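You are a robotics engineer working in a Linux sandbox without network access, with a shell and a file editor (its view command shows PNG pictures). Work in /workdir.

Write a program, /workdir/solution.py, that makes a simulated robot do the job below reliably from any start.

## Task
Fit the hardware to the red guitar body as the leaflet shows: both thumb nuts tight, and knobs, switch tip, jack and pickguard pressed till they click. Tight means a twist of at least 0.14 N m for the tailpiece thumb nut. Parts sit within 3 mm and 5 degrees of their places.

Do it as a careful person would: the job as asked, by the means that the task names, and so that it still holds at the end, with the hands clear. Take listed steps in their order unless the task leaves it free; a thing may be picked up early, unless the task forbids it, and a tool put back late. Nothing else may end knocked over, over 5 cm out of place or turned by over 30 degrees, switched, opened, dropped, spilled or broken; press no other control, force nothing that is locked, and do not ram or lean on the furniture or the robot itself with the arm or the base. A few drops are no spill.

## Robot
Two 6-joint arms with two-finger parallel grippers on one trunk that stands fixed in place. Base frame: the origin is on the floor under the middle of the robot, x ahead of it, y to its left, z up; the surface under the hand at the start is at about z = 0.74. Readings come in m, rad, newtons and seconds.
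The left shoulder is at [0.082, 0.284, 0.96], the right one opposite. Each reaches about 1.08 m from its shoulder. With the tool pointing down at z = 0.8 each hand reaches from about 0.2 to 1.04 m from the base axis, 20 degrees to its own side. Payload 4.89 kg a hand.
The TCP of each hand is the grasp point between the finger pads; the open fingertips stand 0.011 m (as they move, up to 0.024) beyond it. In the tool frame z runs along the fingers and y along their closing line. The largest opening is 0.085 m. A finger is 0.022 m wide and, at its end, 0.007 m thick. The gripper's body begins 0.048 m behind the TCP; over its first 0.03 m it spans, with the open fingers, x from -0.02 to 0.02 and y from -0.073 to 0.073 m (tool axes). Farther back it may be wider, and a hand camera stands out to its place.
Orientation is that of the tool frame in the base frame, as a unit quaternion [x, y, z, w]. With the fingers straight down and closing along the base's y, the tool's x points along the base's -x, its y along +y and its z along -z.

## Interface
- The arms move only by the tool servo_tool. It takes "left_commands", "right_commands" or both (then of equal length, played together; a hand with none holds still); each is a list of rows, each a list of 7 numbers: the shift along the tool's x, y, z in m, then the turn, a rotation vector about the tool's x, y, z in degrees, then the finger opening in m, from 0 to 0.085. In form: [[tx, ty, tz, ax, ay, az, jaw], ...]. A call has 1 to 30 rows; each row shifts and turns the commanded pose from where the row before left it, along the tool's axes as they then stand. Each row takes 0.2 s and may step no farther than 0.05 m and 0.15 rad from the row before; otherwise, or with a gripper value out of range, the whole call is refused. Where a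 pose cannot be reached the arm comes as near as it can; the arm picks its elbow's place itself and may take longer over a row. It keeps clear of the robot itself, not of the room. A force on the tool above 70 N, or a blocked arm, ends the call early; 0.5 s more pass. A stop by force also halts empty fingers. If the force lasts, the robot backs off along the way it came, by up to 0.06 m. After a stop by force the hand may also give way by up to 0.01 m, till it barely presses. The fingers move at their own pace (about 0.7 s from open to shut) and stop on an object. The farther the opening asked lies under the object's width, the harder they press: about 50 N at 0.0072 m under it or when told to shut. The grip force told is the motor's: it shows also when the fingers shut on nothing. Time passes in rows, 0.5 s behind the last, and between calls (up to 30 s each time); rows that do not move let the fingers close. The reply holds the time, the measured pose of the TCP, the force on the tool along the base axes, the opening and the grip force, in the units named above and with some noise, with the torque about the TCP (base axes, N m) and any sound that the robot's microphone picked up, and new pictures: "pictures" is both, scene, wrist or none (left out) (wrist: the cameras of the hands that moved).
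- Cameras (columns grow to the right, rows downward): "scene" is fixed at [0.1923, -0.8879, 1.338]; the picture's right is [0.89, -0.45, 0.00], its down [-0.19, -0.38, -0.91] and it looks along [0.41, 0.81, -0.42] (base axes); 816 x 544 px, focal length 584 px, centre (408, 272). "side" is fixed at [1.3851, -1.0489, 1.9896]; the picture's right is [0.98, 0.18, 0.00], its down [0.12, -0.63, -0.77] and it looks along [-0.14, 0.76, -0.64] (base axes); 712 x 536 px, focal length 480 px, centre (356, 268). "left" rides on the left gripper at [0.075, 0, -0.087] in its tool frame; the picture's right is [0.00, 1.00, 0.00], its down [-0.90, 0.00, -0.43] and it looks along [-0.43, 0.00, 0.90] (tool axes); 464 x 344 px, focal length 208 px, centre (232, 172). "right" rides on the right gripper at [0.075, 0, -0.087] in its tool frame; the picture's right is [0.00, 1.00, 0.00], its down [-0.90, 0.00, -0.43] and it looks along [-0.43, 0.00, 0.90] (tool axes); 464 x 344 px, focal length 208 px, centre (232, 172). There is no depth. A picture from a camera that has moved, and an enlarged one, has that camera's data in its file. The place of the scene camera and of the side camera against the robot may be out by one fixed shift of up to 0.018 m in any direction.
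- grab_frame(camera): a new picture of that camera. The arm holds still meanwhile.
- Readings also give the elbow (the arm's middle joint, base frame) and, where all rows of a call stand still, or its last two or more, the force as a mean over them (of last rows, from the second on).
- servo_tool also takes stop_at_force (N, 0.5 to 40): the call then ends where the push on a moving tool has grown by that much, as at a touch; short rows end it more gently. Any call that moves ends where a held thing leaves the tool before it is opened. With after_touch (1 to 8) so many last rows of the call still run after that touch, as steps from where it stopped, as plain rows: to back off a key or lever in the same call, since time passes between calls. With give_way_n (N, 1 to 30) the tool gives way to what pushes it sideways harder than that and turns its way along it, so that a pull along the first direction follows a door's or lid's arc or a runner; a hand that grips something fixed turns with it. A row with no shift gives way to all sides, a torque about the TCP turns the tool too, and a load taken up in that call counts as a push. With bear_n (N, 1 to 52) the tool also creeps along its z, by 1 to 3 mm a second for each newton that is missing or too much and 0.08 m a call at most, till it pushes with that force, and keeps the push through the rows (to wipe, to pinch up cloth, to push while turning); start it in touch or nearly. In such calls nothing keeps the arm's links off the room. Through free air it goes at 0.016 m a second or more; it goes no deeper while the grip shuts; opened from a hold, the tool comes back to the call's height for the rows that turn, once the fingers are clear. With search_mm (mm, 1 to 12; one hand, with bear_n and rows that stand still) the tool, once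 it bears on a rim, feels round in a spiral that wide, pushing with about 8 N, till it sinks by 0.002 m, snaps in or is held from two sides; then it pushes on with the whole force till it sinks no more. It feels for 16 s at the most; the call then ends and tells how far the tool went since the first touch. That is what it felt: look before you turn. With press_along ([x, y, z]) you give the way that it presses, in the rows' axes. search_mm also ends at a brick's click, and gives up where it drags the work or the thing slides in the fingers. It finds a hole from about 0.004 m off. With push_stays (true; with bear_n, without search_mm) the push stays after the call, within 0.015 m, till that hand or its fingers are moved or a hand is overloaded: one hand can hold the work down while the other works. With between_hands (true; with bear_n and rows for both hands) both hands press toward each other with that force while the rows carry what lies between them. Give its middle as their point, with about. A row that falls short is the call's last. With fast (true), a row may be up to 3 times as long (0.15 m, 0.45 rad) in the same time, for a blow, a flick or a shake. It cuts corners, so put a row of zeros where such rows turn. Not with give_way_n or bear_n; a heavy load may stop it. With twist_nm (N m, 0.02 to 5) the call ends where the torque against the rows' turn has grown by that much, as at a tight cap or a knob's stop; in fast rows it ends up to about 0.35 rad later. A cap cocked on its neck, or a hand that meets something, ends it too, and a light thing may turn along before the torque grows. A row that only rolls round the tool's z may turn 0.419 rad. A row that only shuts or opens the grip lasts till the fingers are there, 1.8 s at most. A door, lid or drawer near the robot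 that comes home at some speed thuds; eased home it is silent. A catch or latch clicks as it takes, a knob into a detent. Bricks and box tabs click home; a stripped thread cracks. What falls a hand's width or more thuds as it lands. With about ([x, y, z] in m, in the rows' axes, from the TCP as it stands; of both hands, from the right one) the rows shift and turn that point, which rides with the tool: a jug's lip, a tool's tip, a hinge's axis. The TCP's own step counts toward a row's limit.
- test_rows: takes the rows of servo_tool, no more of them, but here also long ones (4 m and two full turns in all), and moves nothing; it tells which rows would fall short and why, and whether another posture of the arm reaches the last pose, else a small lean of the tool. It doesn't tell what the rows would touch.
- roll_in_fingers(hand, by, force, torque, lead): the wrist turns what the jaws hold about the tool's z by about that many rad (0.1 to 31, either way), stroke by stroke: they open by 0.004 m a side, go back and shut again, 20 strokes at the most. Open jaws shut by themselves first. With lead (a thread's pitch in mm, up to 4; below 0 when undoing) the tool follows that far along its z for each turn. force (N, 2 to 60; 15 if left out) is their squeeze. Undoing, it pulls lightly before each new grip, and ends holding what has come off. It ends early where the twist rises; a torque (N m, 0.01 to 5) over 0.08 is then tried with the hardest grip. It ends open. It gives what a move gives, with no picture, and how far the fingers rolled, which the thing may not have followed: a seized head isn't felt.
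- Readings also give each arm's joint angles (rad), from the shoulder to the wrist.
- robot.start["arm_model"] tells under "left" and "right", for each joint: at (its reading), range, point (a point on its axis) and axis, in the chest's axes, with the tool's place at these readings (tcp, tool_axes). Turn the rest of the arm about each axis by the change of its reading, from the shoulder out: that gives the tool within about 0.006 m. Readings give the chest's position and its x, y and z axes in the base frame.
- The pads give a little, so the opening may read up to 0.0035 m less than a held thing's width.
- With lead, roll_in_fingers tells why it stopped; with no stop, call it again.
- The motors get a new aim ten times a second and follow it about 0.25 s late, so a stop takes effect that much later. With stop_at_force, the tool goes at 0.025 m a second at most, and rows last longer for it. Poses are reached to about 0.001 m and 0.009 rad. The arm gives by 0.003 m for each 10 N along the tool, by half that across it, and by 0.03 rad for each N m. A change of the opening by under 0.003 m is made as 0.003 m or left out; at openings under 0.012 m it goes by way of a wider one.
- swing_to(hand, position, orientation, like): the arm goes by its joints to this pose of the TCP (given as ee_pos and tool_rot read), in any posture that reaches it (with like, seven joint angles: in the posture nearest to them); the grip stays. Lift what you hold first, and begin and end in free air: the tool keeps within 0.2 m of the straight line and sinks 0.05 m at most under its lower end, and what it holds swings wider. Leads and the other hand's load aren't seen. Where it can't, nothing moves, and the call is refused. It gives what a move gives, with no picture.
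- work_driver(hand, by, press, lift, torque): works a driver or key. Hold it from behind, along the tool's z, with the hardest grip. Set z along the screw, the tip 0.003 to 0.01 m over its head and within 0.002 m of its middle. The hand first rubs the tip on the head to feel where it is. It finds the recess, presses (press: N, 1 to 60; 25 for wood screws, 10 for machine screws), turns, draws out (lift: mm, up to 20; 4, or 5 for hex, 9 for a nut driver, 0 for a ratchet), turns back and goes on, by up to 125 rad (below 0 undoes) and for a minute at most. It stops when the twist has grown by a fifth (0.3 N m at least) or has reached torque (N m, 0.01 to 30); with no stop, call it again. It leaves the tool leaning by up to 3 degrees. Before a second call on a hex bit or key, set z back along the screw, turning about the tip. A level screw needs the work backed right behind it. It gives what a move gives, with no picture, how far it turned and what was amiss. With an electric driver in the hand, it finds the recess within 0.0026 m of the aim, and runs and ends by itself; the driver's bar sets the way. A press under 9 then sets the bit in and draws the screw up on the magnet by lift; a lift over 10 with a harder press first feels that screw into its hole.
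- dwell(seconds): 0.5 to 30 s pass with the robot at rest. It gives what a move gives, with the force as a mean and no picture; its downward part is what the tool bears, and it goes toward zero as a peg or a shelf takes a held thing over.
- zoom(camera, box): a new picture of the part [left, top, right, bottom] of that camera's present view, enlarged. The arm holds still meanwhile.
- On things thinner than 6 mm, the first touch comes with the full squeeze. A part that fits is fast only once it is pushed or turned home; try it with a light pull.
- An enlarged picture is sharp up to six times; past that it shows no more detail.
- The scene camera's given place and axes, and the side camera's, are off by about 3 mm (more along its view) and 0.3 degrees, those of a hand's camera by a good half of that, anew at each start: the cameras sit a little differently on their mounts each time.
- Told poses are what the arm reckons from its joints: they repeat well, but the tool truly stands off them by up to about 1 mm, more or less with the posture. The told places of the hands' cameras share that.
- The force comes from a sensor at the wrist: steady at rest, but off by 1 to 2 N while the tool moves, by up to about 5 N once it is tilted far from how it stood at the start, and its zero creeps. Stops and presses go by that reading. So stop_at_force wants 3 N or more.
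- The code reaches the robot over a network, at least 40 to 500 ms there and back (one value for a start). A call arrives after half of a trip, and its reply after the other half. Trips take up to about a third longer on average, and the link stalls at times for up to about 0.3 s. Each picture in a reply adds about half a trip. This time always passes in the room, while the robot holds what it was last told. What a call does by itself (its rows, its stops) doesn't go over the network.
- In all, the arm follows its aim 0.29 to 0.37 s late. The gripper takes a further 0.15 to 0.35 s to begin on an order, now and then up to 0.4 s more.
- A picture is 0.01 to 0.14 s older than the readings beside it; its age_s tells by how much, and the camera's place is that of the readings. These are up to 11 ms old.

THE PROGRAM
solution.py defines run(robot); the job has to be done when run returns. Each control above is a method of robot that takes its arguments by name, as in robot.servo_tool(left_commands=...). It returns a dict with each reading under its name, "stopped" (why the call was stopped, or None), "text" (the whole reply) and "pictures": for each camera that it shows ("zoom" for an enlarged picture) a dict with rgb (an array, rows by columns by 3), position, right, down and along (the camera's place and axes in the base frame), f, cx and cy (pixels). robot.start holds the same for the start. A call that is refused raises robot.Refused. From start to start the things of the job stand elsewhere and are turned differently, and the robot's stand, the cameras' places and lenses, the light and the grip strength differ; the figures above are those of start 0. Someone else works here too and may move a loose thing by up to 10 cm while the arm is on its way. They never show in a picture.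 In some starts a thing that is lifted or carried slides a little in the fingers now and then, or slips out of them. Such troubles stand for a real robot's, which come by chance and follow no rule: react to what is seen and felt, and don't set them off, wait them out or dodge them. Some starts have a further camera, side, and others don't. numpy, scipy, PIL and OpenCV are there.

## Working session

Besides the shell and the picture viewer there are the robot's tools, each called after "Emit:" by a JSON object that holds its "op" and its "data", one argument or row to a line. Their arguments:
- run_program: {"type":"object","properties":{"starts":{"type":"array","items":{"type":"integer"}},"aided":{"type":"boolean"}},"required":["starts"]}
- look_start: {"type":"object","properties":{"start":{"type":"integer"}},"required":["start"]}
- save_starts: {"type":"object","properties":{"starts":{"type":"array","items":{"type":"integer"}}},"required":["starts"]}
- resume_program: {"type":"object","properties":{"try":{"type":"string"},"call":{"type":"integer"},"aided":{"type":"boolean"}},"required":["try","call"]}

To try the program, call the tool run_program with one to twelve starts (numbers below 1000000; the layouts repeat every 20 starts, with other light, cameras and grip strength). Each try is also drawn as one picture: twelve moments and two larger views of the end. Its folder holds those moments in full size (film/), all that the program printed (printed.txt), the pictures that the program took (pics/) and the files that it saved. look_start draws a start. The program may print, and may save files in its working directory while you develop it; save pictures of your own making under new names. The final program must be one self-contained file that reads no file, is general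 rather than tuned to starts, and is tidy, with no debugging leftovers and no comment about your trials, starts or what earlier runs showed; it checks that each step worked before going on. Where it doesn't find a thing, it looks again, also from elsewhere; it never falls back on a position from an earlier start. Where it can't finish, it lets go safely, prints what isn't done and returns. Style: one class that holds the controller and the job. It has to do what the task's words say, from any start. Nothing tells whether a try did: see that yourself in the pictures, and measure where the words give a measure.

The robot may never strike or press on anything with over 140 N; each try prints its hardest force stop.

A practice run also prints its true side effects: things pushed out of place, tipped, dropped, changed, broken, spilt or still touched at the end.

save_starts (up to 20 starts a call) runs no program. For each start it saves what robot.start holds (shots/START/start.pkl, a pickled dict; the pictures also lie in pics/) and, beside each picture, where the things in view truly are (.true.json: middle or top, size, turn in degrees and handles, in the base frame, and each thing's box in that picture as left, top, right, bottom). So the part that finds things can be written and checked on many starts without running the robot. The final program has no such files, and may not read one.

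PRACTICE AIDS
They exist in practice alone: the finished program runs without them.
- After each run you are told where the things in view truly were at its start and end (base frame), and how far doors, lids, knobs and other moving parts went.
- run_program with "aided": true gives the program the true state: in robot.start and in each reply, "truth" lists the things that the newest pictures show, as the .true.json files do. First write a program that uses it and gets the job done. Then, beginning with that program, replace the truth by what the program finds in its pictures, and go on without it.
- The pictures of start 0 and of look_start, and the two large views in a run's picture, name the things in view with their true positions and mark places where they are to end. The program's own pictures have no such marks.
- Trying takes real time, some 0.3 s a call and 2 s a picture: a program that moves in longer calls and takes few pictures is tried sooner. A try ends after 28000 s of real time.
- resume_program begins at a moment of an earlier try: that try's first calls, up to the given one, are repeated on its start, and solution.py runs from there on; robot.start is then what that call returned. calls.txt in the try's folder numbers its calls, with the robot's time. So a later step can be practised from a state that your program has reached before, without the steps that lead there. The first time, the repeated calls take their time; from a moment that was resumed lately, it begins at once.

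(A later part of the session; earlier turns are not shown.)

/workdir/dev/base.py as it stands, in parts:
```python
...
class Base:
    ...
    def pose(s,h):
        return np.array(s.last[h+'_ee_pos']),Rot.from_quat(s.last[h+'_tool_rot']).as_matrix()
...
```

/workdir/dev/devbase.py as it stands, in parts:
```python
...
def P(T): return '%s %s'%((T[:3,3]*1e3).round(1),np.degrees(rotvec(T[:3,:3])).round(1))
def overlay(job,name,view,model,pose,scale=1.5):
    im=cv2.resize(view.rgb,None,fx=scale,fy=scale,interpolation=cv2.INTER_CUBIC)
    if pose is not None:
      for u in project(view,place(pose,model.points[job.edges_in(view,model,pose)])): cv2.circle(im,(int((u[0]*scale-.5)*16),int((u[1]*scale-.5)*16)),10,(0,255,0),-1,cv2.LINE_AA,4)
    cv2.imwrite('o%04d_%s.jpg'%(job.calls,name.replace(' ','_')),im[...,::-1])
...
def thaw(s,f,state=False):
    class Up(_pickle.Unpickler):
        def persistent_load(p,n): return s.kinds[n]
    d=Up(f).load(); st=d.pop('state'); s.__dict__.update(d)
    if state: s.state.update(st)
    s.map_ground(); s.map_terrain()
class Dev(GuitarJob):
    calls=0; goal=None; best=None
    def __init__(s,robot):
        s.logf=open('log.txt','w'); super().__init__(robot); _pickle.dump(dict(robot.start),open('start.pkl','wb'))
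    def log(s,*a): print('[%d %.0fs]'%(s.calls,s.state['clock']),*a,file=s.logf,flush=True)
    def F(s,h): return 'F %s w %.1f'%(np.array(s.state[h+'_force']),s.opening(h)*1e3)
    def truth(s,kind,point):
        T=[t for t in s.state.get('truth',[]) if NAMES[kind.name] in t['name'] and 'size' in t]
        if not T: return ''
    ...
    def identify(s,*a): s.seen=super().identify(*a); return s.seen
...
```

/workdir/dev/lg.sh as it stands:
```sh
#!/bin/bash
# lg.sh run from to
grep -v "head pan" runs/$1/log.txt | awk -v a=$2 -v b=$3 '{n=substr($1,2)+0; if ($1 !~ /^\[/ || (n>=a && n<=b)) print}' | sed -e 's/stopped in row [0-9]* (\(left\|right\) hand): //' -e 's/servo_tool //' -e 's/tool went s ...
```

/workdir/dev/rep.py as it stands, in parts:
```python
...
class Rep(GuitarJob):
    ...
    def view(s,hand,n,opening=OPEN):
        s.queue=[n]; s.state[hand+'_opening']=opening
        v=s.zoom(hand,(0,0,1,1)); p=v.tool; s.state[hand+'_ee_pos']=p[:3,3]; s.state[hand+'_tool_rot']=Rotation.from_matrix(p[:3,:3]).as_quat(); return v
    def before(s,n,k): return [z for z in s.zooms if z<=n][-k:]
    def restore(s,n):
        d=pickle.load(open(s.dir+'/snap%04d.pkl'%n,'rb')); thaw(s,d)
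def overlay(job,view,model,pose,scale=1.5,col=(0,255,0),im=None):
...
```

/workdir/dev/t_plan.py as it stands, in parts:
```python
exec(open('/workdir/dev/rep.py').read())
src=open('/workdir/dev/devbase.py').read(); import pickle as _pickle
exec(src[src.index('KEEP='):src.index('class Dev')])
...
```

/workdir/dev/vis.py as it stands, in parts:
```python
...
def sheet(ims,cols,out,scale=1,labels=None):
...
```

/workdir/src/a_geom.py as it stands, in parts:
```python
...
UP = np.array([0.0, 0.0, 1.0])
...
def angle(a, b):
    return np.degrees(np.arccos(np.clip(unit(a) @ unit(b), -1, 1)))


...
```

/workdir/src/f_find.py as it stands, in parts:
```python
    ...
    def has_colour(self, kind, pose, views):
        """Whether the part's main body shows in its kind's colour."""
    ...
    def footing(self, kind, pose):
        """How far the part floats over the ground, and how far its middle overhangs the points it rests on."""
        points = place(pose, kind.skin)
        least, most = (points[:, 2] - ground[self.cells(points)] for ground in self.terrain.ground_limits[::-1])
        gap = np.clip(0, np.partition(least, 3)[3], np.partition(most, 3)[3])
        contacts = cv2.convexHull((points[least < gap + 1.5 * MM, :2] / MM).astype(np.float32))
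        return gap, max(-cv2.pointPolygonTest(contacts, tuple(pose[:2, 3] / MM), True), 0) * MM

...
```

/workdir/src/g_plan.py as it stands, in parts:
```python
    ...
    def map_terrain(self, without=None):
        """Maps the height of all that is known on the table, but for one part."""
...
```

View /workdir/view/a.png

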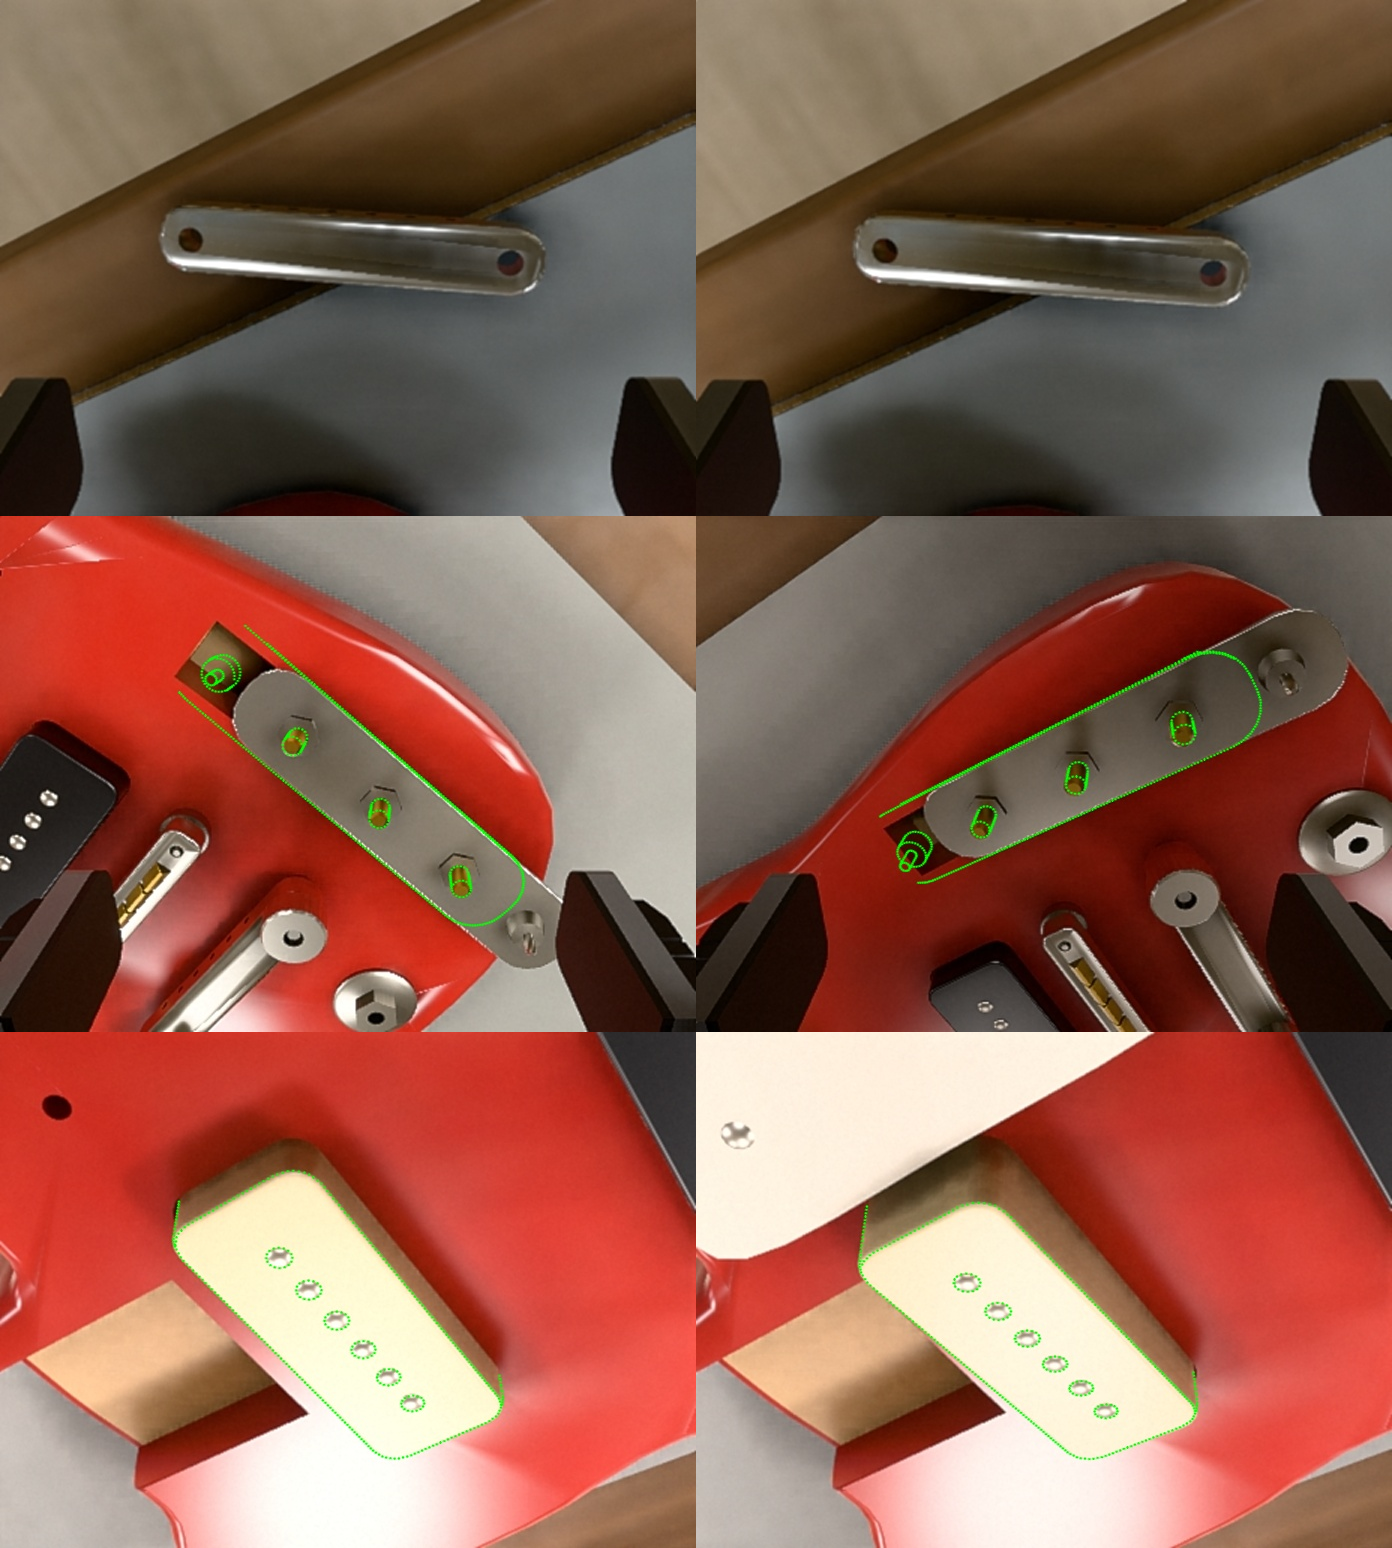

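```bash
cd /workdir && dev/lg.sh 014_start145 845 890 200; cat >> dev/rep.py <<'EOF'
import pickle as _pickle
_src=open('/workdir/dev/devbase.py').read(); exec(_src[_src.index('KEEP='):_src.index('class Dev')])
def at(run,call):
    """the job as it stood at the last snapshot up to that call"""
    j=Rep(run); n=max(k for k in (int(f[-8:-4]) for f in glob.glob(j.dir+'/snap*.pkl')) if k<=call)
    thaw(j,open(j.dir+'/snap%04d.pkl'%n,'rb'),True); j.n=n; return j
EOF
cat > /tmp/t4.py <<'EOF'
exec(open('/workdir/dev/rep.py').read())
np.set_printoptions(precision=2)
j=at('014_start151',250); part=[p for p in j.loose if p.kind.name=='tailpiece'][0]; kind=part.kind
views=[j.view('left',n) for n in j.before(251,3)]
j.map_terrain(without=part)
rate=j.rate
ims=[]
def r2(kind,pose,views):
    r=rate(kind,pose,views); print(P(pose),'tilt %.0f share %.2f rating %.2f'%(angle(pose[:3,2],UP),r.share,r.rating),np.array(j.footing(kind,pose))*1e3,j.has_colour(kind,pose,views)); allr.append(r); return r
allr=[]; j.rate=r2
print(j.identify(kind,[[v] for v in views],part.pose[:3,3]))
b=max(allr,key=lambda r:r.share)
sheet([overlay(j,v,kind.model,b.pose) for v in views],2,'/workdir/view/a.png',1)
EOF
OMP_NUM_THREADS=1 python3 /tmp/t4.py
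```

```text
[849 1581s] inspect pickguard [ 686.6 -339.7  759.5] tilt 2.4 share 0.80 rating 0.49 | truth d [0.6 0.3 0.5] tilt 2
[849 1581s] plan seat right cost 5.2 lean 17 grip lean 15 width 43.7 spread 58.0 in hand [21.1  2.4 20.5] [178.5   0.  -23.5] t 5
[852 1591s]   last look 0.89
[864 1612s]   held 0.90 SLID [-0.4 -0.  -0.2] [-0.3  0.  -1.9] w 43.7
[871 1622s]   body 0.61 [ 0.7  1.5 -0.5] [ 0.  -0.1 -0.3]
[872 1622s]   held 0.84  [ 0.1 -0.  -0.3] [ 0.4 -0.  -0.3] w 43.7
[876 1629s]     over [ 0.2  0.5 10.4] F [ 0.5 -0.9  0.1] w 43.7
[877 1633s]     felt [-0.2  0.4  2.3] F [ 0.4 -0.2  1.4] w 43.7
[878 1635s]   > heard: snap
[878 1635s]     pressed [-0.6  1.7 -1.7] F [-13.5   0.2  45.1] w 43.7
[889 1647s]   body 0.57 [ 0.7 -1.1  0.7] [-0.   0.1  0.7]
[889 1647s] EXAM pickguard ok share 0.87 aside 0.2 above 0.2 lean 0.4 fast | truth d [-1.  -0.1  0.4] tilt 0
[544.2 176.  747.9] [-5.3 -5.6 61. ] tilt 7 share 0.47 rating -0.10 [-6.75  7.55] True
[544.2 176.  747.9] [-5.3 -5.6 61. ] tilt 7 share 0.47 rating -0.10 [-6.75  7.55] True
[543.  176.4 754.4] [-1.4 -5.7 61.5] tilt 6 share 0.44 rating 0.02 [0.16 8.58] True
[544.4 176.1 748.4] [145.8  85.2  10.3] tilt 167 share 0.45 rating -0.29 [-8.07 15.05] True
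[544.3 176.1 748.6] [-11.6  -8.3  60.6] tilt 14 share 0.49 rating -0.08 [-7.44 13.66] True
[543.8 176.3 748.4] [-152.1  -88.5    0.5] tilt 176 share 0.42 rating -0.34 [-6.87  7.98] True
[543.  176.4 754.4] [-1.4 -5.7 61.5] tilt 6 share 0.44 rating 0.02 [0.16 8.58] True
[543.9 176.3 747.8] [ 0.  -0.1 59.9] tilt 0 share 0.41 rating -0.16 [-7.44  7.67] True
None
```

View /workdir/view/a.png

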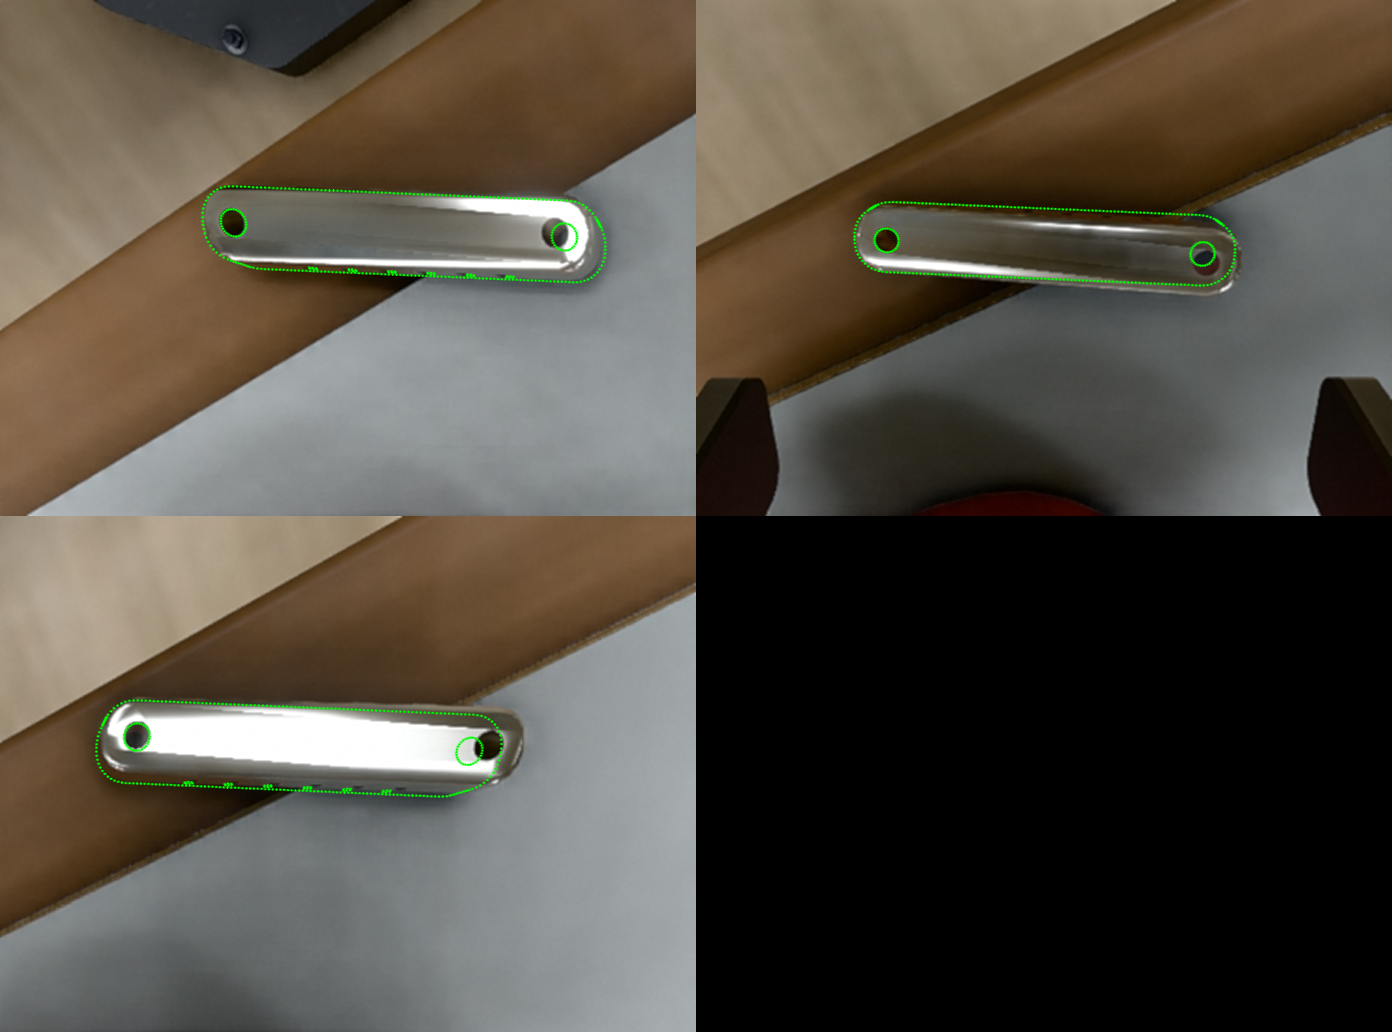

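```bash
cd /workdir && ls && wc -l src/*.py dev/*.py && cat mk.sh && ls runs
```

```text
__pycache__
dev
mk.sh
pics
runs
shots
solution.py
src
start0
view
   189 src/a_geom.py
   151 src/b_draw.py
   254 src/c_parts.py
   234 src/d_robot.py
    95 src/e_fit.py
   313 src/f_find.py
   339 src/g_plan.py
   487 src/h_steps.py
   132 src/i_job.py
     4 src/z_run.py
    52 dev/base.py
    18 dev/bundle.py
    37 dev/collect.py
    40 dev/collect2.py
    40 dev/data.py
   130 dev/devbase.py
     6 dev/ed.py
    28 dev/fitbody.py
    65 dev/fitfing.py
    68 dev/fitparts.py
    27 dev/guard0.py
    45 dev/guard1.py
     4 dev/lib.py
   110 dev/m0.py
    13 dev/offl.py
   124 dev/old_a_geom.py
   114 dev/old_b_draw.py
    90 dev/old_d_fit.py
    34 dev/p1.py
    50 dev/pfit.py
    63 dev/rep.py
    11 dev/see.py
    18 dev/stat.py
    20 dev/t_plan.py
    15 dev/t_survey.py
    13 dev/truth.py
    39 dev/vis.py
    43 dev/x1.py
     2 dev/x2.py
    10 dev/x3.py
     7 dev/y1.py
  3534 total
#!/bin/bash
# usage: mk.sh [dev tail]
cd /workdir
if [ -n "$1" ]; then cat src/[a-y]_*.py dev/devbase.py dev/$1.py > solution.py; else cat src/*.py > solution.py; fi
python3 -m py_compile solution.py && wc -l solution.py
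002_start5
003_start5
004_start0
005_start0
006_start0
006_start19
007_start21
007_start22
007_start23
007_start24
007_start25
007_start26
007_start28
007_start34
007_start35
007_start36
007_start37
007_start38
008_start40
008_start47
008_start50
008_start51
009_start7
010_start107
011_start100
011_start101
011_start102
011_start103
011_start104
011_start105
011_start106
011_start108
011_start109
011_start110
011_start111
011_start112
013_start123
013_start128
013_start130
013_start136
013_start138
013_start139
014_start140
014_start142
014_start145
014_start151
014_start153
014_start155
014_start157
014_start158
015_start140
016_start140
```

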